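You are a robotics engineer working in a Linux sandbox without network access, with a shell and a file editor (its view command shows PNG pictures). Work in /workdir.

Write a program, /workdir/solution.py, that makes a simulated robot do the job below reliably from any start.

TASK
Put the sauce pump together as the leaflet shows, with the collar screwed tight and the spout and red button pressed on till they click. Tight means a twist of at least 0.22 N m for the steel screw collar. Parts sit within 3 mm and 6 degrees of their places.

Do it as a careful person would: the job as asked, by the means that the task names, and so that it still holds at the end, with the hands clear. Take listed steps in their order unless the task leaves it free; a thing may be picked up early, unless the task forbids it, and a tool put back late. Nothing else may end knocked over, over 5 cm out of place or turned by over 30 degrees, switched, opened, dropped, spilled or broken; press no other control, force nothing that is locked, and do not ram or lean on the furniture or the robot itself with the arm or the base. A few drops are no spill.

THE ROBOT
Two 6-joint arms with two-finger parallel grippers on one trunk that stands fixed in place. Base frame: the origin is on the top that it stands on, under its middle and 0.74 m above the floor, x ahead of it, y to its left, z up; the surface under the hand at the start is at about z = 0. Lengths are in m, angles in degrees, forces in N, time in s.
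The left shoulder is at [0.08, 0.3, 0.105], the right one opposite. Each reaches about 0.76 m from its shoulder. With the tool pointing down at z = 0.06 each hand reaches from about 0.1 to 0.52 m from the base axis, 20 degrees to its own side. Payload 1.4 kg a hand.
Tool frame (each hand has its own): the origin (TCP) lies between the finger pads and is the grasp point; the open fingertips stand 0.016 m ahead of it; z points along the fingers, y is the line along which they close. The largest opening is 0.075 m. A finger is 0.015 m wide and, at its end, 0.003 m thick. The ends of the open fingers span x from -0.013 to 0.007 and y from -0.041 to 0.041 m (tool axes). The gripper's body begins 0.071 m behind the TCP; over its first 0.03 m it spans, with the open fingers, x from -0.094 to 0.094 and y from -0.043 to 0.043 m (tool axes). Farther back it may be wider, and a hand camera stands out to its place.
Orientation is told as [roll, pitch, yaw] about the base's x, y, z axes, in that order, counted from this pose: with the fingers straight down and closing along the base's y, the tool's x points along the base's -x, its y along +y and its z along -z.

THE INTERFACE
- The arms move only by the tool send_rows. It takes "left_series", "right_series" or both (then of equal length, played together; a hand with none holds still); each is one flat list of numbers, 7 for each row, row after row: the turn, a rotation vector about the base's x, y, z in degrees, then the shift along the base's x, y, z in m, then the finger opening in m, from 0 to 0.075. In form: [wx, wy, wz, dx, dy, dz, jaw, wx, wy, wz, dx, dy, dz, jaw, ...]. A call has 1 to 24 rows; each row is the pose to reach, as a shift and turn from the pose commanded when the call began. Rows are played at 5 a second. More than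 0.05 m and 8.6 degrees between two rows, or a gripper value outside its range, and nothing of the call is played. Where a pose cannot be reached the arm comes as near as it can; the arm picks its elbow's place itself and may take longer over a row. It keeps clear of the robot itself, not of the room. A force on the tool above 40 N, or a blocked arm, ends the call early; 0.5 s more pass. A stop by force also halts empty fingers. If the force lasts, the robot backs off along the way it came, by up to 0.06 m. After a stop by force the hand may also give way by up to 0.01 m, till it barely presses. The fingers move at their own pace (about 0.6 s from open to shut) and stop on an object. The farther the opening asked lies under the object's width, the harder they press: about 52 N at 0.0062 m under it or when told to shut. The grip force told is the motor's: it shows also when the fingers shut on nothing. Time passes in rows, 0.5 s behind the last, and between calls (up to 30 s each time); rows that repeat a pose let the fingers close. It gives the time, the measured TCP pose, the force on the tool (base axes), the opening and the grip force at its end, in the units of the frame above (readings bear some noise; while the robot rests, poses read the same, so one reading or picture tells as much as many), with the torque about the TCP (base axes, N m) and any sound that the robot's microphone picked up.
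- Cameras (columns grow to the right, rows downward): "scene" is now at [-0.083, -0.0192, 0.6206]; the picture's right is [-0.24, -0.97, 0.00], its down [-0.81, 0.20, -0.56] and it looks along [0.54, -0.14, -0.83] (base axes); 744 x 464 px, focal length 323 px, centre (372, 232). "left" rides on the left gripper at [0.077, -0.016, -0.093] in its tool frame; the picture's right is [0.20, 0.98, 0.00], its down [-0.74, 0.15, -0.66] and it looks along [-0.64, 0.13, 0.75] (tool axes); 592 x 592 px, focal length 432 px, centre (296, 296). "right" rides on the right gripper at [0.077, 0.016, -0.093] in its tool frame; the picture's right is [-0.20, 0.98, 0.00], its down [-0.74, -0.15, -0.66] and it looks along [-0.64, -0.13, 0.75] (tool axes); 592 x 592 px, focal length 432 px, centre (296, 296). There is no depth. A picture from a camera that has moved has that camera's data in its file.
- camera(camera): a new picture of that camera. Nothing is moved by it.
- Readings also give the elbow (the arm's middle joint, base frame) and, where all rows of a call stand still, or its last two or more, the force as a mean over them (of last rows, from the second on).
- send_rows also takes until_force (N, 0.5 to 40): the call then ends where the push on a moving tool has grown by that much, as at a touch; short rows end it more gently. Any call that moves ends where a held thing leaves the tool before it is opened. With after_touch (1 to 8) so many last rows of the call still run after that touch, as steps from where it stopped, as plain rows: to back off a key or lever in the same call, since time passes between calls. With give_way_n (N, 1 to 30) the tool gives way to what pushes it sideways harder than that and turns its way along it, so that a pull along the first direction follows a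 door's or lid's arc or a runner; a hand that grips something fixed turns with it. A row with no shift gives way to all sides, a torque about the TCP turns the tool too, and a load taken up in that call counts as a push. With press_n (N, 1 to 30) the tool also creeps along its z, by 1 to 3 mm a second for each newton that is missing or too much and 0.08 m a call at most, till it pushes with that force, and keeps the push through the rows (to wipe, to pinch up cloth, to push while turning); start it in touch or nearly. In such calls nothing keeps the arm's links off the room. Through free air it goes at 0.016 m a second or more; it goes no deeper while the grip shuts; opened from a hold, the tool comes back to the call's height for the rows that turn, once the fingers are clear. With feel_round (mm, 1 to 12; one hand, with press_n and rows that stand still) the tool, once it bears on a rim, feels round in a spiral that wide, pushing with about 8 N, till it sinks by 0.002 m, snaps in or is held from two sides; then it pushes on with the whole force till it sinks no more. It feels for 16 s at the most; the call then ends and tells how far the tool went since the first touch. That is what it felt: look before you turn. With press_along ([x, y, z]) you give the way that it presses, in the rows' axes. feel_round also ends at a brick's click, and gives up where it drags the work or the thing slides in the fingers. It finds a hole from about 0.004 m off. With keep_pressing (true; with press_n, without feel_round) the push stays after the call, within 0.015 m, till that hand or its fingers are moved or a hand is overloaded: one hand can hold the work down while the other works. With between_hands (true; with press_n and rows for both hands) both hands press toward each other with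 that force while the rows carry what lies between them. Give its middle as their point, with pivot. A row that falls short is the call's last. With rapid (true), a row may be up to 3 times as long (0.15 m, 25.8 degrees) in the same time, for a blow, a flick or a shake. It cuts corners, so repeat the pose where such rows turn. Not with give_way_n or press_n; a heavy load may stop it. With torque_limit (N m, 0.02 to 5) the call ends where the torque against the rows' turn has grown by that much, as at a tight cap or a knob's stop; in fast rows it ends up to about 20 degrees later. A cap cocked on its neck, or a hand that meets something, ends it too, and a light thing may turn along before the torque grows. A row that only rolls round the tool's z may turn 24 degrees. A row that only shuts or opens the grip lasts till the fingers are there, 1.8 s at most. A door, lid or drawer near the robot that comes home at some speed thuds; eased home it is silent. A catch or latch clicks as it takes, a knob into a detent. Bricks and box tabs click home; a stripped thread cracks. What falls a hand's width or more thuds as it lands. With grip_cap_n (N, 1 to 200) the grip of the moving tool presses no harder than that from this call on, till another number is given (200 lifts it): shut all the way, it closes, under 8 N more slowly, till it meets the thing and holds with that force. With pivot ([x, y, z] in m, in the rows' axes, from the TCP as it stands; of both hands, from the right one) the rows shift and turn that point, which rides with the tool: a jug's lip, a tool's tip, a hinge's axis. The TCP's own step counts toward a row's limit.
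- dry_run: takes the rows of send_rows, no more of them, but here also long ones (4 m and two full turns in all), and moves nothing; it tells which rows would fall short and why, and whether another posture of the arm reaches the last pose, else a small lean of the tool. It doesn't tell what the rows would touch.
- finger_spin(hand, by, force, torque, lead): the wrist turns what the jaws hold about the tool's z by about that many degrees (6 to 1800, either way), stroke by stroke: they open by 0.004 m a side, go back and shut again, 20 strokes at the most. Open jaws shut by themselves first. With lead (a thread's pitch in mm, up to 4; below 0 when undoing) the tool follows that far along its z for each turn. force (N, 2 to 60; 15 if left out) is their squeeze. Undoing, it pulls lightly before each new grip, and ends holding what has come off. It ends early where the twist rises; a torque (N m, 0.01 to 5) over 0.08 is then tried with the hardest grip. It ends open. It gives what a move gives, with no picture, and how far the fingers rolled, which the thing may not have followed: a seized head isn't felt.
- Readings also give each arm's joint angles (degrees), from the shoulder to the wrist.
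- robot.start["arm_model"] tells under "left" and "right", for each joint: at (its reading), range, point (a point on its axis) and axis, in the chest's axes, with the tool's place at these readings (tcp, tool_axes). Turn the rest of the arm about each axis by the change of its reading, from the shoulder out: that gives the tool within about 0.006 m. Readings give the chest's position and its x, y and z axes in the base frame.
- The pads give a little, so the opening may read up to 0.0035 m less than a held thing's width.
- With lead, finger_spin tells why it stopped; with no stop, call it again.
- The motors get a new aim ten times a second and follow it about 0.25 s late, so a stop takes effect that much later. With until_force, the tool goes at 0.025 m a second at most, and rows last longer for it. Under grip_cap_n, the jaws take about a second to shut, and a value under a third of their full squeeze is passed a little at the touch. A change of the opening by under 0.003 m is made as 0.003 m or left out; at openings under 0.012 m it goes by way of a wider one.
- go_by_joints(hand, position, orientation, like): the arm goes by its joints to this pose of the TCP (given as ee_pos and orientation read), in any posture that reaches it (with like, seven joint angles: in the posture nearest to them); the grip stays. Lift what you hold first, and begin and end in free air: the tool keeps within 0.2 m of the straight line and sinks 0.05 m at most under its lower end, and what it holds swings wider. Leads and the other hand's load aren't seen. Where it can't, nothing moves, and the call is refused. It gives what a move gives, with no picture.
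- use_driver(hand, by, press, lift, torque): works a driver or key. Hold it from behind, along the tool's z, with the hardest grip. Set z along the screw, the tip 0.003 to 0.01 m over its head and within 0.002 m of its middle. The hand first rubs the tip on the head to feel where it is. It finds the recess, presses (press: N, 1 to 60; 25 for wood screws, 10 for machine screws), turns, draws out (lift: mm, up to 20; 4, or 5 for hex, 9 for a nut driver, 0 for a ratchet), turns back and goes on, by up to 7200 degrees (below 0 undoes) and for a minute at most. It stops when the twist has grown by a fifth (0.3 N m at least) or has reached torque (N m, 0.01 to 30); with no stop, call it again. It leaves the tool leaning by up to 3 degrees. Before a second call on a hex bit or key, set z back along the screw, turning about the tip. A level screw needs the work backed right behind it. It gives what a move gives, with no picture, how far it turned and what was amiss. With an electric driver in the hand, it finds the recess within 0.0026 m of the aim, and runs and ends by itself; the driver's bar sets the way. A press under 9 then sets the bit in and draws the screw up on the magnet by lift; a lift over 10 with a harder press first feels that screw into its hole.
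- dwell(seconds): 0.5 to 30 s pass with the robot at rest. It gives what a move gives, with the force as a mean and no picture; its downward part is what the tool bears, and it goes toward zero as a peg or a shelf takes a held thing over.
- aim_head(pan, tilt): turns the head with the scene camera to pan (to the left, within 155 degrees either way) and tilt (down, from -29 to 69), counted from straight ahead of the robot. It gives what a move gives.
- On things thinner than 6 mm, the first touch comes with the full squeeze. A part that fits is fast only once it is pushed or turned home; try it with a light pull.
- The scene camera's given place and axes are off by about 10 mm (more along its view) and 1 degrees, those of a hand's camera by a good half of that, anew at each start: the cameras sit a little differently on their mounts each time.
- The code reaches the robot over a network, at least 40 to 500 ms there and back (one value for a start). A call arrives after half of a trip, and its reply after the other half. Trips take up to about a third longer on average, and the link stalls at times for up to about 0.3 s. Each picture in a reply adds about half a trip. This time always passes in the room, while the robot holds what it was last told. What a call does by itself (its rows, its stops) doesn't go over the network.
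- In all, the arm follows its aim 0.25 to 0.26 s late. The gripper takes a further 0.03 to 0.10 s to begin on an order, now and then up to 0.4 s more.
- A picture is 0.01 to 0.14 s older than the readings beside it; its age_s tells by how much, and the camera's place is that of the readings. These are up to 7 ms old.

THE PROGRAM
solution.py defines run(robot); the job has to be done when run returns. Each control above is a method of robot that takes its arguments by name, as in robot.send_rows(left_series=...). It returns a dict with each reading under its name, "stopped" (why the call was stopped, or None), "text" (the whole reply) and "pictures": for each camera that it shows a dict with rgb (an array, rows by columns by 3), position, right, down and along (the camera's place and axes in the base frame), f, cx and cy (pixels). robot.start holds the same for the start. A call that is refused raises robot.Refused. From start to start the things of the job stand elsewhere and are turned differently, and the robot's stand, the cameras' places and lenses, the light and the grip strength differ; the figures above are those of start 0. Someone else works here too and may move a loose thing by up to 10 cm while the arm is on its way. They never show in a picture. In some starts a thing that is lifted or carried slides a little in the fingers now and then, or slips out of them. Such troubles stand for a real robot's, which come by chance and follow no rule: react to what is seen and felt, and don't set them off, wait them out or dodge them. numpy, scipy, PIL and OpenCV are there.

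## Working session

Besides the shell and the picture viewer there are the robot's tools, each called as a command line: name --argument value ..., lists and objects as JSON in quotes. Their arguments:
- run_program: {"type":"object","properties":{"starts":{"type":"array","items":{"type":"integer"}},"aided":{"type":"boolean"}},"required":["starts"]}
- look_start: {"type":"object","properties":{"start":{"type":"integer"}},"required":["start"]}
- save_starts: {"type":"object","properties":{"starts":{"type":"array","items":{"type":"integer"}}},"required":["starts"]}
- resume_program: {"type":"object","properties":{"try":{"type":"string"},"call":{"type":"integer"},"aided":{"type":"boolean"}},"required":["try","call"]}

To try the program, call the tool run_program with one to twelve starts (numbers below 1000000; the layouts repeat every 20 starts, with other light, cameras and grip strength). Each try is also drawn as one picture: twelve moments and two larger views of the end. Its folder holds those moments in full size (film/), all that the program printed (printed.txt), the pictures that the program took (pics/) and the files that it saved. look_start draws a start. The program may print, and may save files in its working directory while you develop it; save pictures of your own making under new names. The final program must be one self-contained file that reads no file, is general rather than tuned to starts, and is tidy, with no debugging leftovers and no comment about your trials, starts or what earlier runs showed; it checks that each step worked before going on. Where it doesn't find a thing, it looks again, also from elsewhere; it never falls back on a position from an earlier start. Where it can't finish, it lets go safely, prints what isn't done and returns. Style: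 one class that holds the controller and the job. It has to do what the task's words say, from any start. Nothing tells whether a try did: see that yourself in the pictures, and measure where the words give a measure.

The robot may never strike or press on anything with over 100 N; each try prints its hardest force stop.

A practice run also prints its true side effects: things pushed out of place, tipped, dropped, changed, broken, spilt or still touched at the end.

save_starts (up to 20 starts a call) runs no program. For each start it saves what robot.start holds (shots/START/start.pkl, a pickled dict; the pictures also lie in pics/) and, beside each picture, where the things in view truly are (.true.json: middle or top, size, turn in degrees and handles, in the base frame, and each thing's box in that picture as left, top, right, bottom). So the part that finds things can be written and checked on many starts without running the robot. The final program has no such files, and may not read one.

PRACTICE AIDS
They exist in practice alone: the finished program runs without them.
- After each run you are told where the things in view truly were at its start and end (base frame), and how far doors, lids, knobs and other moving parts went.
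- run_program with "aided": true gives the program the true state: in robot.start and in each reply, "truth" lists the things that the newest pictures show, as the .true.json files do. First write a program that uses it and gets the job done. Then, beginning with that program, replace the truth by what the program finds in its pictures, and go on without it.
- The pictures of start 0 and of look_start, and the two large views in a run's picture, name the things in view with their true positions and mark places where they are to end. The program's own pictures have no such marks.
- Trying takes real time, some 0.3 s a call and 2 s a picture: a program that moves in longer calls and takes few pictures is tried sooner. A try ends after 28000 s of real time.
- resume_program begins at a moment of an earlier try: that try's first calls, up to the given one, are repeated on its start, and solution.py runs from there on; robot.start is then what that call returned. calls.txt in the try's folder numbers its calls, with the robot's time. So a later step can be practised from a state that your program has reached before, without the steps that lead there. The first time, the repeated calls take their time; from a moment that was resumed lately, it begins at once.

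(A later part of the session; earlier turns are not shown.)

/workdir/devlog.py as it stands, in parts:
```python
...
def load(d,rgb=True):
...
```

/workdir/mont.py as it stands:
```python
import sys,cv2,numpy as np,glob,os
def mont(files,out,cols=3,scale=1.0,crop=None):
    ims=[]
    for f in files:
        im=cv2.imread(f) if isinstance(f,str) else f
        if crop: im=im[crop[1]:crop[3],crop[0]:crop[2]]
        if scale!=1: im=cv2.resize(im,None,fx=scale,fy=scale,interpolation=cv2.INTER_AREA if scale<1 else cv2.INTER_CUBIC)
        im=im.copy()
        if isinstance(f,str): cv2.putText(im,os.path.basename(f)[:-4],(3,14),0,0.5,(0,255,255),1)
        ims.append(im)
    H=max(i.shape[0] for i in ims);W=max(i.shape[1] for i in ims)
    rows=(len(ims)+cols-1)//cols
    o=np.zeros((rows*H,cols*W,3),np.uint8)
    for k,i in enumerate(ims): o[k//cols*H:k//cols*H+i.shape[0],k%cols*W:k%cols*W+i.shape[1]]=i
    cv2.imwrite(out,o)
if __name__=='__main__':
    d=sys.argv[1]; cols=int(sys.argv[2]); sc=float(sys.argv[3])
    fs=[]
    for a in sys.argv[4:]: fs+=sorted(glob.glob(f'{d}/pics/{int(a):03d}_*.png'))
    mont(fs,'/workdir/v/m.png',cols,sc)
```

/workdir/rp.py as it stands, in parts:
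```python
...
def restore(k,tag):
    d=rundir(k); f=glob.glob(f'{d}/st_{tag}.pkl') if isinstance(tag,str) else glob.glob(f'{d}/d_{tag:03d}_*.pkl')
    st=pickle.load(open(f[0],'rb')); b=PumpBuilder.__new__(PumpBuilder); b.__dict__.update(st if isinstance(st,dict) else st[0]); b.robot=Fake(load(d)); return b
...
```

```bash
cd /workdir && cat dv.sh; cat sh.py; cat rp.py; cat exp/lib.py; cat dev.py
```

```text
d=$(ls -d /workdir/runs/*_start${1}| tail -1); grep -v '   settle' $d/dev.txt | sed -n "/${2:-MARK survey}/,\$p" | cut -c1-${3:-230} | sed 's/  */ /g'; echo $d
import sys,glob,cv2,numpy as np
from mont import mont
ims=[]
for a in sys.argv[3:]:
    if '_' in a: d='/workdir/runs/'+a.replace('_','_start'); continue
    n,*k=a.split('.'); im=cv2.imread(glob.glob(f'{d}/d_{int(n):03d}_*.jpg')[0])
    P=[im[:,i:i+592] for i in range(0,im.shape[1],592)]
    ims+=[P[int(j)] for j in k[0]] if k else P
mont(ims,'/workdir/v/m.png',int(sys.argv[1]),float(sys.argv[2]),crop=(60,0,532,400))
from core import *; import core; from devlog import load, rgb; import pickle, glob
from mont import mont
draw=core._draw
class Fake:
    def __init__(s,L): s.L={n:r for n,nm,kw,r in L}; s.start=L[0][3]; s.n=0
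    def camera(s,camera): return {'pictures':{camera:rgb(s.L[s.n]['pictures'][camera])}}
def rundir(k): return sorted(glob.glob(f'/workdir/runs/*_start{k}'))[-1] if isinstance(k,int) else '/workdir/runs/'+k
def restore(k,tag):
    d=rundir(k); f=glob.glob(f'{d}/st_{tag}.pkl') if isinstance(tag,str) else glob.glob(f'{d}/d_{tag:03d}_*.pkl')
    st=pickle.load(open(f[0],'rb')); b=PumpBuilder.__new__(PumpBuilder); b.__dict__.update(st if isinstance(st,dict) else st[0]); b.robot=Fake(load(d)); return b
def view(b,n):
    L=b.robot.L; b.reading=next(L[k] for k in range(n,-1,-1) if 'left_ee_pos' in L.get(k,{})); b.robot.n=n
    return b.look(next(iter(L[n]['pictures'])))
def cams(b): return [(n,next(iter(r['pictures']))) for n,r in b.robot.L.items() if r['pictures'] and n]
def true(b,n): 
    L=b.robot.L; return {t['name'].split()[-1]:t for k in range(n+1) for t in L.get(k,{}).get('truth') or []}
def truth(b,*names):
    for t in b.robot.truth or []:
        if t['name'].split()[-1] in names: b.say('TRUE',t['name'].split()[-1],t['centre'],'yaw',t['yaw'],'tilt',t['tilt'],t['foot_top_z'])
def pics(b,tag): b.snap([b.look('left'),b.look('right')],tag)
def upgrade(b):
    for k,v in dict(label_vote=1,screwed=0,tight=False,clicks=0,failures=0).items(): b.__dict__.setdefault(k,v)
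    return b
def ending(b):
    b.snap([b.look('scene')],'end'); truth(b,*PARTS); b.say('END')
def whole(robot):
    b=PumpBuilder(Logged(robot))
    b.build(); ending(b)
def onward(robot,d,tag,n,recover=False):
    b=upgrade(_resume(robot,f'/workdir/runs/{d}/st_{tag}.pkl',n))
    if recover: b.recover()
    for name in list(PARTS)[len(b.built):]:
        if not b.persist(name): break
    b.park(*SIDE); ending(b)
from devlog import Logged
import pickle, os, time, resource
_T0=time.time()
np.set_printoptions(suppress=True,precision=1,linewidth=200,legacy='1.25')
def _say(self,*a):
    if isinstance(self.robot,Logged):
        with open('dev.txt','a') as f: print(f"[{self.robot.n} {self.reading['t']:.0f}s]",*a,*([f"wall {time.time()-_T0:.0f} cpu {time.process_time():.0f} mem {resource.getrusage(0).ru_maxrss//1024}"] if a[0] in('MARK','END') else []),file=f)
    elif os.environ.get('SAY'): print(*a)
def _state(self): return {k:v for k,v in self.__dict__.items() if k not in('robot','reading','views','note')}
def _mark(self,tag):
    if isinstance(self.robot,Logged):
        pickle.dump(_state(self),open(f'st_{tag}.pkl','wb')); self.say('MARK',tag)
def _draw(b,view,names=None,sc=2,steps=None,cover=False):
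    im=view.rgb[:,:,::-1].astype(np.uint8).copy()
    if cover: im[view.cover<5]=im[view.cover<5]//2+np.uint8([60,0,0])
    im=cv2.resize(im,None,fx=sc,fy=sc,interpolation=cv2.INTER_CUBIC); seen=b.seen(view,steps)
    for n in names or seen:
        for u in traced(view,seen,n)[1]: cv2.circle(im,tuple(np.round(((u+.5)*sc-.5)*16).astype(int)),int(16*.45*max(1,sc/2)),(255,0,255),-1,cv2.LINE_AA,4)
    return im
def _snap(self,views,tag,names=None):
    if isinstance(self.robot,Logged):
        cv2.imwrite(f'd_{self.robot.n:03d}_{tag}.jpg',np.hstack([cv2.resize(_draw(self,v,names,sc=1),(592,592)) if v.camera=='scene' else _draw(self,v,names,sc=1) for v in views]))
        pickle.dump((_state(self),[{k:w for k,w in v.__dict__.items() if k not in('rgb','layers','cover')} for v in views]),open(f'd_{self.robot.n:03d}_{tag}.pkl','wb'))
def _resume(robot,path,n):
    b=PumpBuilder.__new__(PumpBuilder); st=pickle.load(open(path,'rb')); b.__dict__.update(st if isinstance(st,dict) else st[0]); b.robot=Logged(robot); b.__dict__.setdefault('heading',dict.fromkeys(SIDE,np.zeros(6))); b.reading=robot.start; b.robot.n=n; return b
def _tell(self,hand,tag=''):
    r=self.reading; rest=' '.join(dict.fromkeys(l for l in r['text'].split('\n') if not l.startswith(('left_','right_','t:','chest','head','left joints','right joints'))))
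    self.say(tag,'tcp',self.tool(hand)[:3,3]*1000,'F',np.array(r.get(hand+'_mean force',r[hand+'_contact_force'])),'T',np.array(r[hand+'_wrist_torque'])*100,'w %.1f g %.0f'%(r[hand+'_width']*1000,r[hand+'_grasp_force']),'|',rest[:300])
PumpBuilder.say=_say; PumpBuilder.mark=_mark; PumpBuilder.snap=_snap; PumpBuilder.tell=_tell
import fcntl, ctypes, gc
_survey=PumpBuilder.survey
def _trim(): gc.collect(); ctypes.CDLL('libc.so.6').malloc_trim(0)
def _locked(self):
    if not isinstance(self.robot,Logged): return _survey(self)
    f=open(f'/tmp/survey{os.getpid()%997%3}.lock','w'); fcntl.flock(f,fcntl.LOCK_EX)
    try: _survey(self)
    finally: _trim(); f.close()
PumpBuilder.survey=_locked
_mark0=PumpBuilder.mark
PumpBuilder.mark=lambda self,tag:(_trim(),_mark0(self,tag))
```

```bash
cd /workdir && for s in 16 8; do echo == $s; grep -nE "find|TROUBLE|take|seen" runs/034_start$s/dev.txt | cut -c1-150 | head -90; done
```

```text
== 16
1:[26 43s] find lid (116, 0.87)
2:[26 43s] find jar (96, 0.71)
3:[26 43s] find lid (661, 0.79)
4:[26 43s] find jar (895, 0.8)
5:[26 43s] find button (86, 0.77)
6:[26 43s] find piston (141, 0.76)
7:[26 43s] find spout (26, 0.51)
8:[26 43s] find barrel (203, 0.81)
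9:[26 43s] find collar (113, 0.7)
10:[26 43s] find rest (150, 0.91)
11:[26 43s] find spring (63, 0.71)
14:[26 43s] take lid left 0.93 lean 25 False
15:[29 67s] seen 0.8 [ 0.5 -0.   0. ] [ 0.2 -0.1  0.  -0.   0.1  0.   1.2  3.   2.4]
30:[68 143s] TROUBLE lid the lid won't go into its place
45:[103 210s] take barrel left 0.95 lean 45 False
46:[107 222s] seen 0.75 [-1.6 -0.4  0. ] [-0.4 -0.3 -0.1 -0.3 -0.5 -0.1  1.7 -1.5 -1.5]
56:[132 270s] take ball left 0.97 lean 30 False
57:[136 278s] seen 0.55 [0.8 0.2 0. ] [ 0.  -0.1  0.   0.   0.  -0.   1.   1.7  0.5]
58:[136 278s] find ball (5, 0.74)
59:[136 278s] find ball (0, 0.36)
60:[138 284s] find ball (2, 0.52)
61:[140 288s] find ball (0, 0.0)
62:[142 292s] find ball (2, 0.44)
63:[144 296s] find ball (0, 0.0)
64:[146 302s] find ball (2, 0.4)
65:[148 306s] find ball (0, 0.34)
66:[150 311s] find ball (0, 0.37)
67:[152 315s] find ball (0, 0.0)
68:[154 319s] find ball (-2, 0.27)
69:[156 323s] find ball (5, 0.55)
70:[159 332s] find ball (0, 0.0)
71:[161 336s] find ball (3, 0.71)
72:[163 341s] find ball (2, 0.44)
73:[165 345s] find ball (0, 0.36)
74:[167 349s] find ball (2, 0.41)
75:[169 354s] find ball (3, 0.46)
76:[171 358s] find ball (1, 0.39)
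77:[172 363s] TROUBLE ball the ball can't be found
79:[174 363s] find ball (2, 0.52)
80:[176 368s] find ball (0, 0.36)
81:[178 372s] find ball (3, 0.74)
82:[180 377s] find ball (0, 0.0)
83:[182 382s] find ball (1, 0.39)
84:[184 387s] find ball (-2, 0.22)
85:[186 391s] find ball (1, 0.39)
86:[188 395s] find ball (0, 0.0)
87:[190 400s] find ball (-1, 0.29)
88:[192 404s] find ball (6, 0.56)
89:[195 412s] find ball (0, 0.0)
90:[197 417s] find ball (1, 0.49)
91:[199 421s] find ball (2, 0.44)
92:[201 426s] find ball (1, 0.5)
93:[203 430s] find ball (0, 0.0)
94:[205 434s] find ball (3, 0.46)
95:[207 438s] find ball (1, 0.45)
96:[208 444s] TROUBLE ball the ball can't be found
98:[210 444s] find ball (-1, 0.28)
99:[212 448s] find ball (1, 0.4)
100:[214 452s] find ball (0, 0.38)
101:[216 457s] find ball (0, 0.35)
102:[218 462s] find ball (0, 0.0)
103:[220 467s] find ball (-2, 0.21)
104:[222 472s] find ball (3, 0.45)
105:[224 476s] find ball (0, 0.35)
106:[226 480s] find ball (-1, 0.31)
107:[228 484s] find ball (5, 0.55)
108:[231 492s] find ball (0, 0.0)
109:[233 497s] find ball (3, 0.77)
110:[235 502s] find ball (1, 0.41)
111:[237 506s] find ball (1, 0.4)
112:[239 510s] find ball (4, 0.49)
113:[241 514s] find ball (2, 0.43)
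114:[243 518s] find ball (1, 0.4)
115:[244 524s] TROUBLE ball the ball can't be found
117:[246 524s] find ball (2, 0.5)
118:[248 528s] find ball (0, 0.0)
119:[250 532s] find ball (4, 0.81)
120:[252 537s] find ball (0, 0.0)
121:[254 542s] find ball (0, 0.35)
122:[256 547s] find ball (-1, 0.3)
123:[258 552s] find ball (2, 0.44)
124:[260 556s] find ball (0, 0.0)
125:[262 560s] find ball (-1, 0.33)
126:[264 564s] find ball (4, 0.52)
127:[267 573s] find ball (0, 0.0)
128:[269 577s] find ball (2, 0.63)
129:[271 582s] find ball (1, 0.41)
130:[273 586s] find ball (1, 0.49)
131:[275 590s] find ball (2, 0.41)
132:[277 595s] find ball (2, 0.44)
== 8
1:[26 32s] find lid (77, 0.83)
2:[26 32s] find jar (111, 0.81)
3:[26 32s] find lid (645, 0.84)
4:[26 32s] find jar (397, 0.81)
5:[26 32s] find button (240, 0.88)
6:[26 32s] find piston (152, 0.77)
7:[26 32s] find spout (142, 0.81)
8:[26 32s] find barrel (145, 0.92)
9:[26 32s] find collar (164, 0.69)
10:[26 32s] find rest (97, 0.9)
11:[26 32s] find spring (76, 0.87)
13:[26 32s] take jar right 0.68 lean 20 [ 35. -11.]
14:[29 59s] seen 0.86 [-0.2 -0.1 -0.1] [ 0.1 -0.1  0.   0.1 -0.1  0.  -0.7 -0.3 -1.2]
18:[41 78s] find jar (68, 0.7)
20:[41 78s] take lid left 0.93 lean 35 False
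21:[44 83s] seen 0.79 [0.2 0.  0. ] [ 0.4  0.   0.1  0.2 -0.2 -0.2  0.8  0.7 -0.3]
44:[130 177s] take barrel right 0.81 lean 45 False
45:[134 186s] take barrel right 0.81 lean 45 False
46:[137 188s] take barrel right 0.81 lean 45 False
47:[140 191s] take barrel right 0.81 lean 45 False
48:[143 193s] seen 0.75 [ 0.8 -1.8  0. ] [ 0.1  0.2  0.2  0.4 -0.3 -0.2 -0.5 -0.4 -1.4]
58:[167 234s] take ball left 0.95 lean 35 False
59:[171 240s] seen 0.82 [ 0.3 -0.2  0. ] [-0.1 -0.2 -0.1 -0.1  0.3  0.1 -0.2  1.2 -0.8]
61:[175 246s] TROUBLE ball the ball slipped out of the left hand
63:[178 250s] find ball (1, 0.5)
64:[180 253s] find ball (1, 0.44)
65:[182 256s] find ball (0, 0.0)
66:[184 260s] find ball (-1, 0.3)
67:[186 264s] find ball (0, 0.36)
68:[188 267s] find ball (1, 0.4)
69:[190 270s] find ball (0, 0.31)
70:[192 273s] find ball (1, 0.44)
71:[195 280s] find ball (0, 0.0)
72:[197 284s] find ball (0, 0.0)
73:[199 288s] find ball (1, 0.38)
74:[201 291s] find ball (1, 0.4)
75:[203 294s] find ball (3, 0.51)
76:[205 298s] find ball (2, 0.46)
77:[207 300s] find ball (2, 0.42)
78:[208 306s] TROUBLE ball the ball can't be found
80:[210 306s] find ball (2, 0.52)
81:[212 308s] find ball (0, 0.36)
82:[214 312s] find ball (0, 0.0)
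83:[216 316s] find ball (-1, 0.3)
84:[218 319s] find ball (2, 0.43)
85:[220 322s] find ball (2, 0.59)
86:[222 326s] find ball (0, 0.33)
87:[224 329s] find ball (5, 0.59)
88:[227 336s] find ball (0, 0.37)
89:[229 339s] find ball (0, 0.0)
90:[231 343s] find ball (1, 0.4)
91:[233 347s] find ball (1, 0.41)
92:[235 350s] find ball (3, 0.52)
93:[237 353s] find ball (3, 0.48)
94:[239 356s] find ball (2, 0.41)
95:[240 361s] TROUBLE ball the ball can't be found
97:[242 361s] find ball (2, 0.52)
98:[244 364s] find ball (3, 0.84)
99:[246 367s] find ball (0, 0.0)
100:[248 371s] find ball (0, 0.0)
101:[250 375s] find ball (0, 0.37)
102:[252 378s] find ball (2, 0.42)
103:[254 381s] find ball (1, 0.46)
104:[256 384s] find ball (6, 0.67)
105:[256 384s] take ball right 1.0 lean 25 False
106:[260 394s] seen 0.96 [-0.1 -0.3  0. ] [-0.1  0.   0.2  0.2  0.  -0.   0.5  0.8 -0.3]
113:[278 420s] take spring left 0.95 lean 45 False
114:[282 427s] seen 0.87 [2.3 0.5 0. ] [ 0.  -0.1 -0.1 -0.1 -0.1  0.   0.1 -1.5 -0.3]
124:[310 463s] take piston right 0.95 lean 45 False
125:[314 470s] seen 0.91 [ 0.3 -1.2  0. ] [ 0.  -0.2 -0.  -0.1  0.3  0.1  0.3 -0.1 -1.4]
134:[334 498s] take collar right 0.97 lean 35 False
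135:[338 506s] seen 0.78 [-0.1  0.   0. ] [-0.  -0.1 -0.1 -0.   0.3  0.3  1.8 -0.2 -1.1]
191:[499 832s] take spout right 0.52 lean 5 [ 32.  -25.9]
192:[502 838s] seen 0.89 [-0.3  0.9  0. ] [ 0.  -0.  -0.   0.   0.5  0.2  2.3 -1.1 -0.9]
196:[512 854s] take spout right 0.83 lean 40 False
197:[516 862s] seen 0.75 [0.3 1.4 0. ] [-0.2  0.   0.  -0.   0.3 -0.2  0.3  2.7  1.5]
208:[538 895s] take button right 0.91 lean 40 False
209:[542 906s] seen 0.92 [ 1.7 -3.3  0. ] [ 0.1  0.2  0.  -0.  -0.2  0.3 -4.2  0.1 -2.8]
211:[552 919s] TROUBLE button the right hand missed the button
213:[554 925s] take button right 0.9 lean 45 False
214:[557 930s] take button right 0.92 lean 40 False
215:[560 934s] seen 0.91 [ 4.4 -0.6  0. ] [-0.1 -0.   0.  -0.  -0.3  0.3 -2.  -0.6 -2.9]
```

```bash
cd /workdir && ls runs/034_start16 | head -60; python3 - <<'E'
import cv2,glob
from mont import mont
a=[cv2.imread(glob.glob(p)[0]) for p in ('runs/034_start16/d_136_*.jpg','runs/034_start8/d_171_*.jpg','runs/034_start8/d_260_*.jpg')]
mont(a,'v/m.png',3,1.0)
E
```

```text
calls.txt
d_026_survey.jpg
d_026_survey.pkl
d_029_take_lid.jpg
d_029_take_lid.pkl
d_038_sight_lid.jpg
d_038_sight_lid.pkl
d_042_sight_lid.jpg
d_042_sight_lid.pkl
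d_046_sight_lid.jpg
d_046_sight_lid.pkl
d_050_sight_lid.jpg
d_050_sight_lid.pkl
d_054_sight_lid.jpg
d_054_sight_lid.pkl
d_058_sight_lid.jpg
d_058_sight_lid.pkl
d_062_sight_lid.jpg
d_062_sight_lid.pkl
d_066_sight_lid.jpg
d_066_sight_lid.pkl
d_077_sight_lid.jpg
d_077_sight_lid.pkl
d_081_sight_lid.jpg
d_081_sight_lid.pkl
d_085_sight_lid.jpg
d_085_sight_lid.pkl
d_089_sight_lid.jpg
d_089_sight_lid.pkl
d_093_sight_lid.jpg
d_093_sight_lid.pkl
d_097_sight_lid.jpg
d_097_sight_lid.pkl
d_103_inspect_lid.jpg
d_103_inspect_lid.pkl
d_107_take_barrel.jpg
d_107_take_barrel.pkl
d_118_sight_barrel.jpg
d_118_sight_barrel.pkl
d_122_sight_barrel.jpg
d_122_sight_barrel.pkl
d_126_sight_barrel.jpg
d_126_sight_barrel.pkl
d_132_inspect_barrel.jpg
d_132_inspect_barrel.pkl
d_136_take_ball.jpg
d_136_take_ball.pkl
d_425_end.jpg
d_425_end.pkl
dev.txt
film
film.png
log.pkl
pics
printed.txt
solution.py
st_barrel.pkl
st_jar.pkl
st_lid.pkl
st_survey.pkl
```

View /workdir/v/m.png

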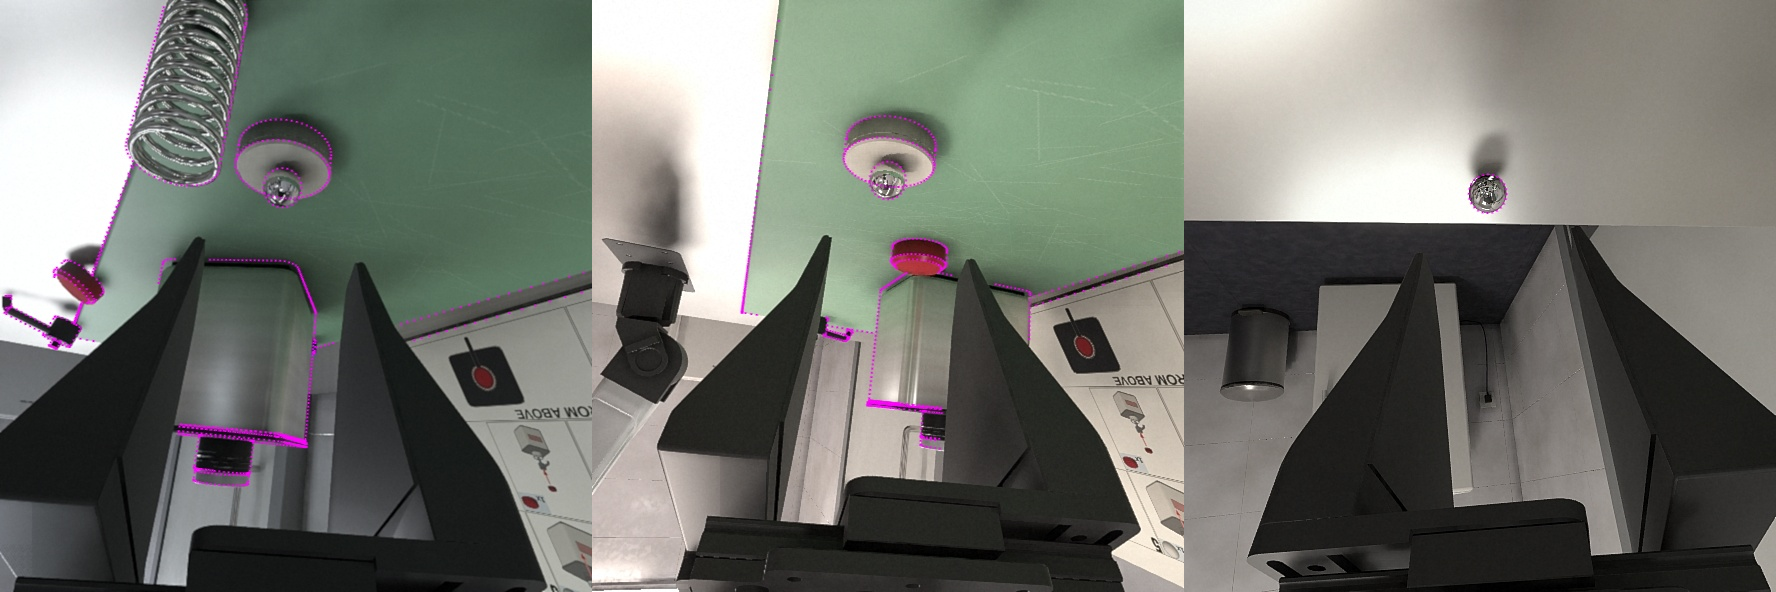

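```bash
cd /workdir && sed -n 56,62p runs/034_start8/dev.txt | cut -c1-300; sed -n 104,112p runs/034_start8/dev.txt | cut -c1-300; python3 - <<'E'
from rp import *
b=restore('034_start8','barrel')
L=b.robot.L
for n in range(168,262):
    r=L[n]
    t=[(t['name'],t['centre']) for t in r.get('truth') or [] if 'ball' in t['name']]
    if n<182 or n%8==0: print(n,r.get('t'),list(r['pictures']),t, r.get('left_ee_pos'),r.get('left_width'),r.get('heard'))
E
grep -h "slipped" runs/*/printed.txt | sort | uniq -c
```

```text
[167 234s] inspect barrel 0.66 216.0 [-3.5  0.7 40.4] 2.1 label 0.17
[167 234s] MARK barrel wall 555 cpu 49 mem 659
[167 234s] take ball left 0.95 lean 35 False
[171 240s] seen 0.82 [ 0.3 -0.2  0. ] [-0.1 -0.2 -0.1 -0.1  0.3  0.1 -0.2  1.2 -0.8]
[174 245s] shut tcp [217.1  96.4  41.6] F [0.2 1.  3.4] T [-3. -6. -4.] w 12.6 g 53 | 
[175 246s] TROUBLE ball the ball slipped out of the left hand
[175 246s] MARK trouble_175 wall 571 cpu 51 mem 659
[256 384s] find ball (6, 0.67)
[256 384s] take ball right 1.0 lean 25 False
[260 394s] seen 0.96 [-0.1 -0.3  0. ] [-0.1  0.   0.2  0.2  0.  -0.   0.5  0.8 -0.3]
[264 399s] shut tcp [ 151.4 -615.6   19.3] F [-0.7  0.7  0.8] T [3. 8. 5.] w 14.0 g 53 | 
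[266 406s] watch left 0.99 -60.0 40.0 0.34 1.0
[270 410s] sight grip [-0.5 -0.3 -0.5] [ 0.1 -0.1  0. ] jar [-0.1  0.2] tool [-0.5 -0.2  0.6] [59  0 63 73 85 78] at [  2.1  -1.3 167.5]
[275 415s] sight grip [-0.2 -0.1  0.5] [ 0. -0.  0.] jar [-0.1  0. ] tool [0.2 0.  0.1] [78  0 73 77 86 79] at [  1.   -0.1 153.5]
[276 417s] lower [ -0.5  -1.7 147.5][0.4 0.2] tcp [ 346.3 -116.   178.6] F [0.8 0.7 0. ] T [-1.  3.  0.] w 14.0 g 53 | 
[278 420s] MARK ball wall 805 cpu 83 mem 659
168 237.7 [] [('steel valve ball', [0.215, 0.09, 0.03]), ('ball rest', [0.215, 0.09, 0.018])] [0.2969, 0.0295, 0.2231] 0.0748 None
169 240.3 [] [('steel valve ball', [0.215, 0.09, 0.03]), ('ball rest', [0.215, 0.09, 0.018])] [0.217, 0.1293, 0.0882] 0.0459 None
170 None ['left'] [('steel valve ball', [0.215, 0.09, 0.03]), ('ball rest', [0.215, 0.09, 0.018])] None None None
171 None ['scene'] [('steel valve ball', [0.215, 0.09, 0.03]), ('ball rest', [0.215, 0.09, 0.018])] None None None
172 243.0 [] [('steel valve ball', [0.215, 0.09, 0.03]), ('ball rest', [0.215, 0.09, 0.018])] [0.2171, 0.1005, 0.0422] 0.0459 None
173 244.2 [] [('steel valve ball', [0.215, 0.09, 0.03]), ('ball rest', [0.215, 0.09, 0.018])] [0.2203, 0.0963, 0.0369] 0.0459 None
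174 245.4 [] [('steel valve ball', [0.22, 0.081, 0.031]), ('ball rest', [0.215, 0.082, 0.017])] [0.2227, 0.0948, 0.0396] 0.0126 None
175 246.3 [] [('steel valve ball', [0.242, -0.068, 0.02]), ('ball rest', [0.215, 0.082, 0.017])] [0.2203, 0.098, 0.0518] 0.0 None
176 249.9 [] [('steel valve ball', [0.162, -0.573, 0.008]), ('ball rest', [0.215, 0.082, 0.018])] [0.3217, 0.299, 0.345] 0.0 None
177 None ['scene'] [('steel valve ball', [0.161, -0.578, 0.008]), ('ball rest', [0.215, 0.082, 0.018])] None None None
178 None ['scene'] [('steel valve ball', [0.16, -0.594, 0.008]), ('ball rest', [0.215, 0.082, 0.018])] None None None
179 252.8 [] [('steel valve ball', [0.157, -0.619, 0.008]), ('ball rest', [0.215, 0.082, 0.018])] [0.2597, 0.3925, 0.2182] 0.0 None
180 None ['left'] [('steel valve ball', [0.157, -0.619, 0.008]), ('ball rest', [0.215, 0.082, 0.018])] None None None
181 256.1 [] [('steel valve ball', [0.157, -0.619, 0.008]), ('ball rest', [0.215, 0.082, 0.018])] [0.4126, 0.2363, 0.2186] 0.0 None
184 None ['left'] [('steel valve ball', [0.157, -0.619, 0.008]), ('ball rest', [0.215, 0.082, 0.018])] None None None
192 None ['left'] [('steel valve ball', [0.157, -0.619, 0.008]), ('ball rest', [0.215, 0.082, 0.018])] None None None
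200 291.1 [] [('steel valve ball', [0.157, -0.619, 0.008]), ('ball rest', [0.215, 0.082, 0.018])] [0.3213, 0.3008, 0.3474] 0.0 None
208 305.5 [] [('steel valve ball', [0.157, -0.619, 0.008]), ('ball rest', [0.215, 0.082, 0.018])] [0.3211, 0.3009, 0.3476] 0.0 None
216 None ['left'] [('steel valve ball', [0.157, -0.619, 0.008]), ('ball rest', [0.215, 0.082, 0.018])] None None None
224 None ['left'] [('steel valve ball', [0.157, -0.619, 0.008]), ('ball rest', [0.215, 0.082, 0.018])] None None None
232 346.8 [] [('steel valve ball', [0.157, -0.619, 0.008]), ('ball rest', [0.215, 0.082, 0.018])] [0.3212, 0.3024, 0.3471] 0.0 None
240 361.0 [] [('steel valve ball', [0.157, -0.619, 0.008]), ('ball rest', [0.215, 0.082, 0.018])] [0.3212, 0.3025, 0.3476] 0.0 None
248 None ['left'] [('steel valve ball', [0.157, -0.619, 0.008]), ('ball rest', [0.215, 0.082, 0.018])] None None None
256 None ['left'] [('steel valve ball', [0.157, -0.619, 0.008]), ('ball rest', [0.215, 0.082, 0.018])] None None None
      1 Trouble with the ball: the ball slipped out of the left hand
      3 Trouble with the collar: the collar slipped out of the right hand
      3 Trouble with the lid: the lid slipped out of the left hand
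      1 Trouble with the lid: the lid slipped out of the right hand
      1 Trouble with the piston: the piston slipped out of the right hand
```

```bash
cd /workdir; ls shots | wc -l; ls runs | wc -l; du -sh runs; df -h . | tail -1
```

```text
20
70
2.3G	runs
/dev/vda        252G  4.3G   77G   6% /
```

```bash
cd /workdir && cat > t_ball.py <<'E'
from rp import *
import re,os
for d in sorted(glob.glob('runs/0*')):
    if not os.path.exists(d+'/dev.txt'): continue
    T=open(d+'/dev.txt').read().split('\n')
    for i,l in enumerate(T):
        if 'take ball' in l:
            rest=[x for x in T[i+1:i+12] if ' shut ' in x][:1]; s=[x for x in T[i+1:i+12] if ' sight ' in x][:1]
            if not rest or 'take' in ' '.join(T[i+1:T.index(rest[0])]): continue
            n=int(rest[0][1:].split()[0])
            L={n:r for n,nm,kw,r in load(d)}
            tr=lambda k:{t['name'].split()[-1]:np.array(t['centre'])*1000 for t in L[k].get('truth') or []}
            try: dd=[(tr(n)[k]-tr(n-1)[k],tr(n-1)[k]-tr(n-4)[k]) for k in('ball','rest')]
            except Exception as e: dd=None
            print(d[5:],l.split('take ball')[1][:24],re.sub(' +',' ',rest[0].split('shut')[1][:90]),dd and [dd[0][0],dd[1][0],dd[1][1]],s and s[0].split('grip')[1][:18], (np.array(L[n][l.split()[4]+'_ee_pos'])-L[n-1][l.split()[4]+'_ee_pos'])*1000)
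E
python3 t_ball.py | sed 's/array//g; s/  */ /g'
```

```text
018_start14 left 0.22 lean 20 tcp [224.1 106.5 41.6] F [0.3 0.3 1.3] T [2. 5. 3.] w 14.0 g 58 | [([2., 1., 0.]), ([ 1., -1., -1.]), ([0., 0., 0.])] [] [0.6 0.8 1.6]
030_start10 left 1.0 lean 25 False tcp [265.1 142.2 41.5] F [-1.1 1. 1.6] T [-1. -3. -1.] w 14.1 g 50 | [([ 2., 1., -1.]), ([ 2., 1., -1.]), ([0., 0., 0.])] [-1.4 0.5 1.9] [ 1.4 -0.7 1.3]
030_start12 left 1.0 lean 25 False tcp [211.8 80.6 40.9] F [0.6 0.2 1.1] T [1. 3. 1.] w 14.0 g 54 | [([1., 1., 0.]), ([ 0., 0., -1.]), ([0., 0., 0.])] [-1.4 0.1 1.6] [ 0.5 -0.5 0.2]
030_start2 left 0.97 lean 25 False tcp [263.3 255.4 41. ] F [-1.5 0.5 1.8] T [ 1. -7. -2.] w 14.0 g 60 | [([ 1., -1., -1.]), ([ 1., -1., -1.]), ([0., 0., 0.])] [ 0.7 0.1 -0.1] [ 0.8 -0.1 0.6]
031_start0 right 0.95 lean 25 Fals tcp [262.8 34.4 41.5] F [-0.7 -0.9 1. ] T [ 5. 1. -1.] w 14.2 g 51 | [([2., 0., 0.]), ([ 0., 1., -1.]), ([0., 0., 0.])] [-1. 0.3 -0.2] [0.7 0.6 1.7]
031_start1 right 0.98 lean 25 Fals tcp [212.6 31.7 41.6] F [-0.1 -0.5 1.1] T [-1. -5. 2.] w 14.2 g 54 | [([ 1., 0., -1.]), ([ 1., 0., -1.]), ([0., 0., 0.])] [-0.2 0.2 0.5] [0.8 0.7 1.7]
031_start13 left 1.0 lean 25 False tcp [251.3 125.2 43.7] F [-1.2 0.5 1.5] T [ 2. -3. 0.] w 14.1 g 52 | [([0., 0., 0.]), ([ 0., -1., -1.]), ([0., 0., 0.])] [-1.9 0.2 1.7] [ 0.8 -2.4 4.1]
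031_start4 left 1.0 lean 25 False tcp [266.6 142.5 40.9] F [-0.1 -0.3 1.4] T [2. 0. 0.] w 14.0 g 59 | [([1., 1., 0.]), ([ 1., 1., -1.]), ([0., 0., 0.])] [ 1.3 -0.5 -2.2] [ 0.9 -0.4 0.7]
031_start5 left 1.0 lean 25 False tcp [259.5 157.2 41.6] F [0.1 0.5 0.1] T [ 0. 0. -3.] w 14.1 g 55 | [([2., 0., 0.]), ([ 2., 0., -1.]), ([0., 0., 0.])] [-0.9 -0.2 0.7] [ 1.4 -1.7 1.8]
031_start9 left 0.97 lean 30 False tcp [264.7 143.2 41.1] F [ 0.2 -0.2 0.4] T [-2. 1. -2.] w 13.9 g 56 | [([ 1., 0., -1.]), ([ 1., 0., -1.]), ([0., 0., 0.])] [ 0.9 -0.2 -1.9] [-0.1 -0.9 0.4]
034_start11 left 0.97 lean 30 False tcp [260.4 70.3 42.6] F [0.1 0. 2. ] T [3. 0. 1.] w 14.1 g 52 | [([-1., -2., 1.]), ([ 5., 0., -1.]), ([0., 0., 0.])] [-1. -1. -0.8] [ 0.1 -2.5 2.7]
034_start15 left 0.98 lean 25 False tcp [252.7 195.3 40.8] F [ 0.2 -0.3 1.1] T [ 0. 2. -2.] w 14.0 g 50 | [([0., 0., 0.]), ([ 0., 1., -1.]), ([0., 0., 0.])] [ 1.6 -0.7 -0.9] [ 0.2 -0.3 -0.3]
034_start17 left 0.98 lean 25 False tcp [213.3 141.3 41.6] F [-1.2 0.8 3. ] T [-3. 3. 5.] w 13.9 g 52 | [([ 0., -1., -1.]), ([ 0., -1., -1.]), ([0., 0., 0.])] [-1.1 0.3 3. ] [0.6 0. 0.5]
034_start18 left 1.0 lean 25 False tcp [265.5 140.4 42.5] F [ 0.1 -0.4 0.1] T [ 3. -4. 0.] w 13.9 g 60 | [([2., 0., 2.]), ([ 2., 2., -1.]), ([0., 0., 0.])] [3.7 0.5 4.3] [-0 [ 0.7 -1.2 1.3]
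034_start19 left 0.97 lean 30 False tcp [267.4 43.5 42. ] F [0.2 0.1 2.1] T [ 4. -2. -3.] w 14.1 g 60 | [([ 2., 0., -1.]), ([ 2., 0., -1.]), ([0., 0., 0.])] [-0.5 0. 1. ] [ 0.5 -1.4 2.6]
034_start3 left 0.97 lean 30 False tcp [208.4 101.5 40.6] F [-0.4 -0. 1.7] T [ 2. -3. 2.] w 14.1 g 50 | [([ 0., 0., -1.]), ([ 0., 0., -1.]), ([0., 0., 0.])] [ 0.9 0. -1. ] [ 0.9 -0.3 0.3]
034_start6 left 0.96 lean 25 False tcp [215.3 146.2 42.4] F [0.3 1.1 2.7] T [ 3. 6. -4.] w 14.1 g 59 | [([ 1., -1., 0.]), ([ 0., -1., -1.]), ([0., 0., 0.])] [-3.7 -0. 1.9] [ 0.8 -0.4 2.3]
034_start7 right 0.92 lean 35 Fals tcp [213.7 34.8 41.4] F [-1. -1.6 2.6] T [ 5. -4. -1.] w 13.9 g 59 | [([4., 3., 1.]), ([-3., 6., -1.]), ([0., 0., 0.])] [-0.2 -0.1 -0.2] [1.2 0.8 2.6]
034_start8 left 0.95 lean 35 False tcp [217.1 96.4 41.6] F [0.2 1. 3.4] T [-3. -6. -4.] w 12.6 g 53 | [([ 5., -9., 1.]), ([ 0., -8., -1.]), ([0., 0., 0.])] [] [ 2.4 -1.5 2.7]
034_start8 right 1.0 lean 25 False tcp [ 151.4 -615.6 19.3] F [-0.7 0.7 0.8] T [3. 8. 5.] w 14.0 g 53 | [([-4., -2., 0.]), ([0., 0., 0.]), ([0., 0., 0.])] [-0.5 -0.3 -0.5] [-2.1 -0.8 -0.5]
```

```bash
cd /workdir && grep -E "find|TROUBLE|take|MARK|TRUE|noway|inspect" runs/034_start7/dev.txt | cut -c1-150 | sed 's/  */ /g' | head -90
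```

```text
[26 35s] find lid (135, 0.9)
[26 35s] find jar (98, 0.72)
[26 35s] find lid (801, 0.79)
[26 35s] find jar (426, 0.83)
[26 35s] find button (26, 0.78)
[26 35s] find piston (191, 0.8)
[26 35s] find spout (-101, 0.0)
[26 35s] find barrel (367, 0.83)
[26 35s] find collar (77, 0.65)
[26 35s] find rest (136, 0.86)
[26 35s] find spring (111, 0.87)
[26 35s] find spout (-41, 0.1)
[26 35s] find spout (-62, 0.05)
[26 35s] find spout (-34, 0.04)
[26 35s] find spout (-8, 0.0)
[26 35s] find spout (-20, 0.22)
[26 35s] find spout (0, 0.0)
[26 35s] find spout (0, 0.0)
[26 35s] find spout (0, 0.0)
[28 59s] find spout (0, 0.0)
[30 64s] find spout (0, 0.0)
[32 68s] find spout (0, 0.0)
[34 72s] find spout (9, 0.68)
[34 72s] MARK survey wall 268 cpu 29 mem 737
[34 72s] take jar right 0.13 lean 40 [23.1 13.9]
[50 131s] find jar (124, 0.81)
[50 131s] MARK jar wall 357 cpu 59 mem 737
[50 131s] take lid right 0.86 lean 30 False
[62 150s] MARK noway wall 380 cpu 61 mem 737
[62 150s] TROUBLE lid the right hand finds no free way
[62 150s] MARK trouble_62 wall 380 cpu 61 mem 737
[63 155s] TROUBLE lid the lid slipped out of the right hand
[63 155s] MARK trouble_63 wall 387 cpu 61 mem 737
[66 157s] find lid (116, 0.85)
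[66 157s] take lid right 0.97 lean 30 False
[102 205s] inspect lid 0.78 356.0 [ -1. 0. 104.6] 0.6 label 0.05
[102 205s] MARK lid wall 475 cpu 69 mem 737
[102 205s] take barrel left 0.63 lean 25 [36.2 20.8]
[116 230s] take barrel left 0.95 lean 45 False
[139 268s] inspect barrel 0.64 217.0 [ 3.6 -0.6 40.4] 2.4 label 0.16
[139 268s] MARK barrel wall 587 cpu 75 mem 737
[139 268s] take ball right 0.92 lean 35 False
[163 301s] MARK ball wall 634 cpu 78 mem 737
[163 301s] take spring left 0.36 lean 105 [35.9 18.4]
[167 309s] find rest (21, 0.84)
[167 309s] take spring left 0.36 lean 105 [35.9 18.4]
[181 331s] take spring left 0.67 lean 75 False
[184 334s] find spring (26, 0.56)
[184 334s] take spring left 0.96 lean 35 False
[187 341s] find spring (2, 0.37)
[187 341s] find spring (4, 0.54)
[189 346s] find spring (8, 0.74)
[189 346s] take spring left 0.72 lean 65 False
[192 351s] find spring (17, 0.5)
[213 386s] MARK spring wall 759 cpu 90 mem 737
[213 386s] take piston right 0.27 lean 95 False
[226 408s] find collar (-3, 0.24)
[228 408s] TROUBLE piston the piston doesn't show over the pump
[228 408s] MARK trouble_228 wall 792 cpu 93 mem 737
[232 419s] TROUBLE piston the piston slipped out of the right hand
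[232 419s] MARK trouble_232 wall 807 cpu 93 mem 737
[235 422s] find piston (13, 0.55)
[235 422s] take piston right 0.28 lean 55 [ 35.4 -15.1]
[248 445s] take piston right 0.7 lean 65 False
[287 496s] inspect piston 0.91 97.0 [ -0.8 1. 119.2] 0.7 label 0.16
[287 496s] MARK piston wall 920 cpu 100 mem 737
[287 496s] take collar right 0.95 lean 40 False
[464 868s] MARK collar wall 1745 cpu 153 mem 737
[464 868s] TROUBLE spout no hand can get at the spout
[464 868s] MARK trouble_464 wall 1746 cpu 154 mem 737
[465 868s] TROUBLE spout no hand can get at the spout
[465 868s] MARK trouble_465 wall 1749 cpu 154 mem 737
[466 868s] TROUBLE spout no hand can get at the spout
[466 868s] MARK trouble_466 wall 1751 cpu 155 mem 737
[467 868s] TROUBLE spout no hand can get at the spout
[467 868s] MARK trouble_467 wall 1754 cpu 156 mem 737
[468 868s] TROUBLE spout no hand can get at the spout
[468 868s] MARK trouble_468 wall 1756 cpu 156 mem 737
[469 868s] TROUBLE spout no hand can get at the spout
[469 868s] MARK trouble_469 wall 1758 cpu 157 mem 737
[470 868s] TROUBLE spout no hand can get at the spout
[470 868s] MARK trouble_470 wall 1760 cpu 157 mem 737
[471 868s] TROUBLE spout no hand can get at the spout
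[471 868s] MARK trouble_471 wall 1762 cpu 158 mem 737
[472 868s] TRUE jar [0.228, 0.139, 0.068] yaw 149.0 tilt 0 [0.012, 0.124]
[472 868s] TRUE lid [0.227, 0.14, 0.133] yaw -33.0 tilt 0 [0.116, 0.15]
[472 868s] TRUE piston [0.227, 0.139, 0.17] yaw 104.0 tilt 0 [0.13, 0.21]
[472 868s] TRUE collar [0.227, 0.14, 0.15] yaw 71.0 tilt 0 [0.137, 0.163]
[472 868s] TRUE spout [0.144, -0.35, 0.017] yaw 172.0 tilt 0 [0.0, 0.034]
[472 868s] TRUE button [0.152, -0.214, 0.016] yaw 140.0 tilt 30 [-0.005, 0.036]
```

```bash
cd /workdir && python3 - <<'E'
import cv2,glob
from mont import mont
a=[cv2.imread(sorted(glob.glob(p))[k]) for p,k in (('runs/034_start7/pics/*scene.png',1),('runs/034_start7/pics/*scene.png',-1))]
cv2.imwrite('v/m.png',cv2.resize(cv2.hconcat(a),None,fx=1.25,fy=1.25))
E
```

```text
(no output)
```

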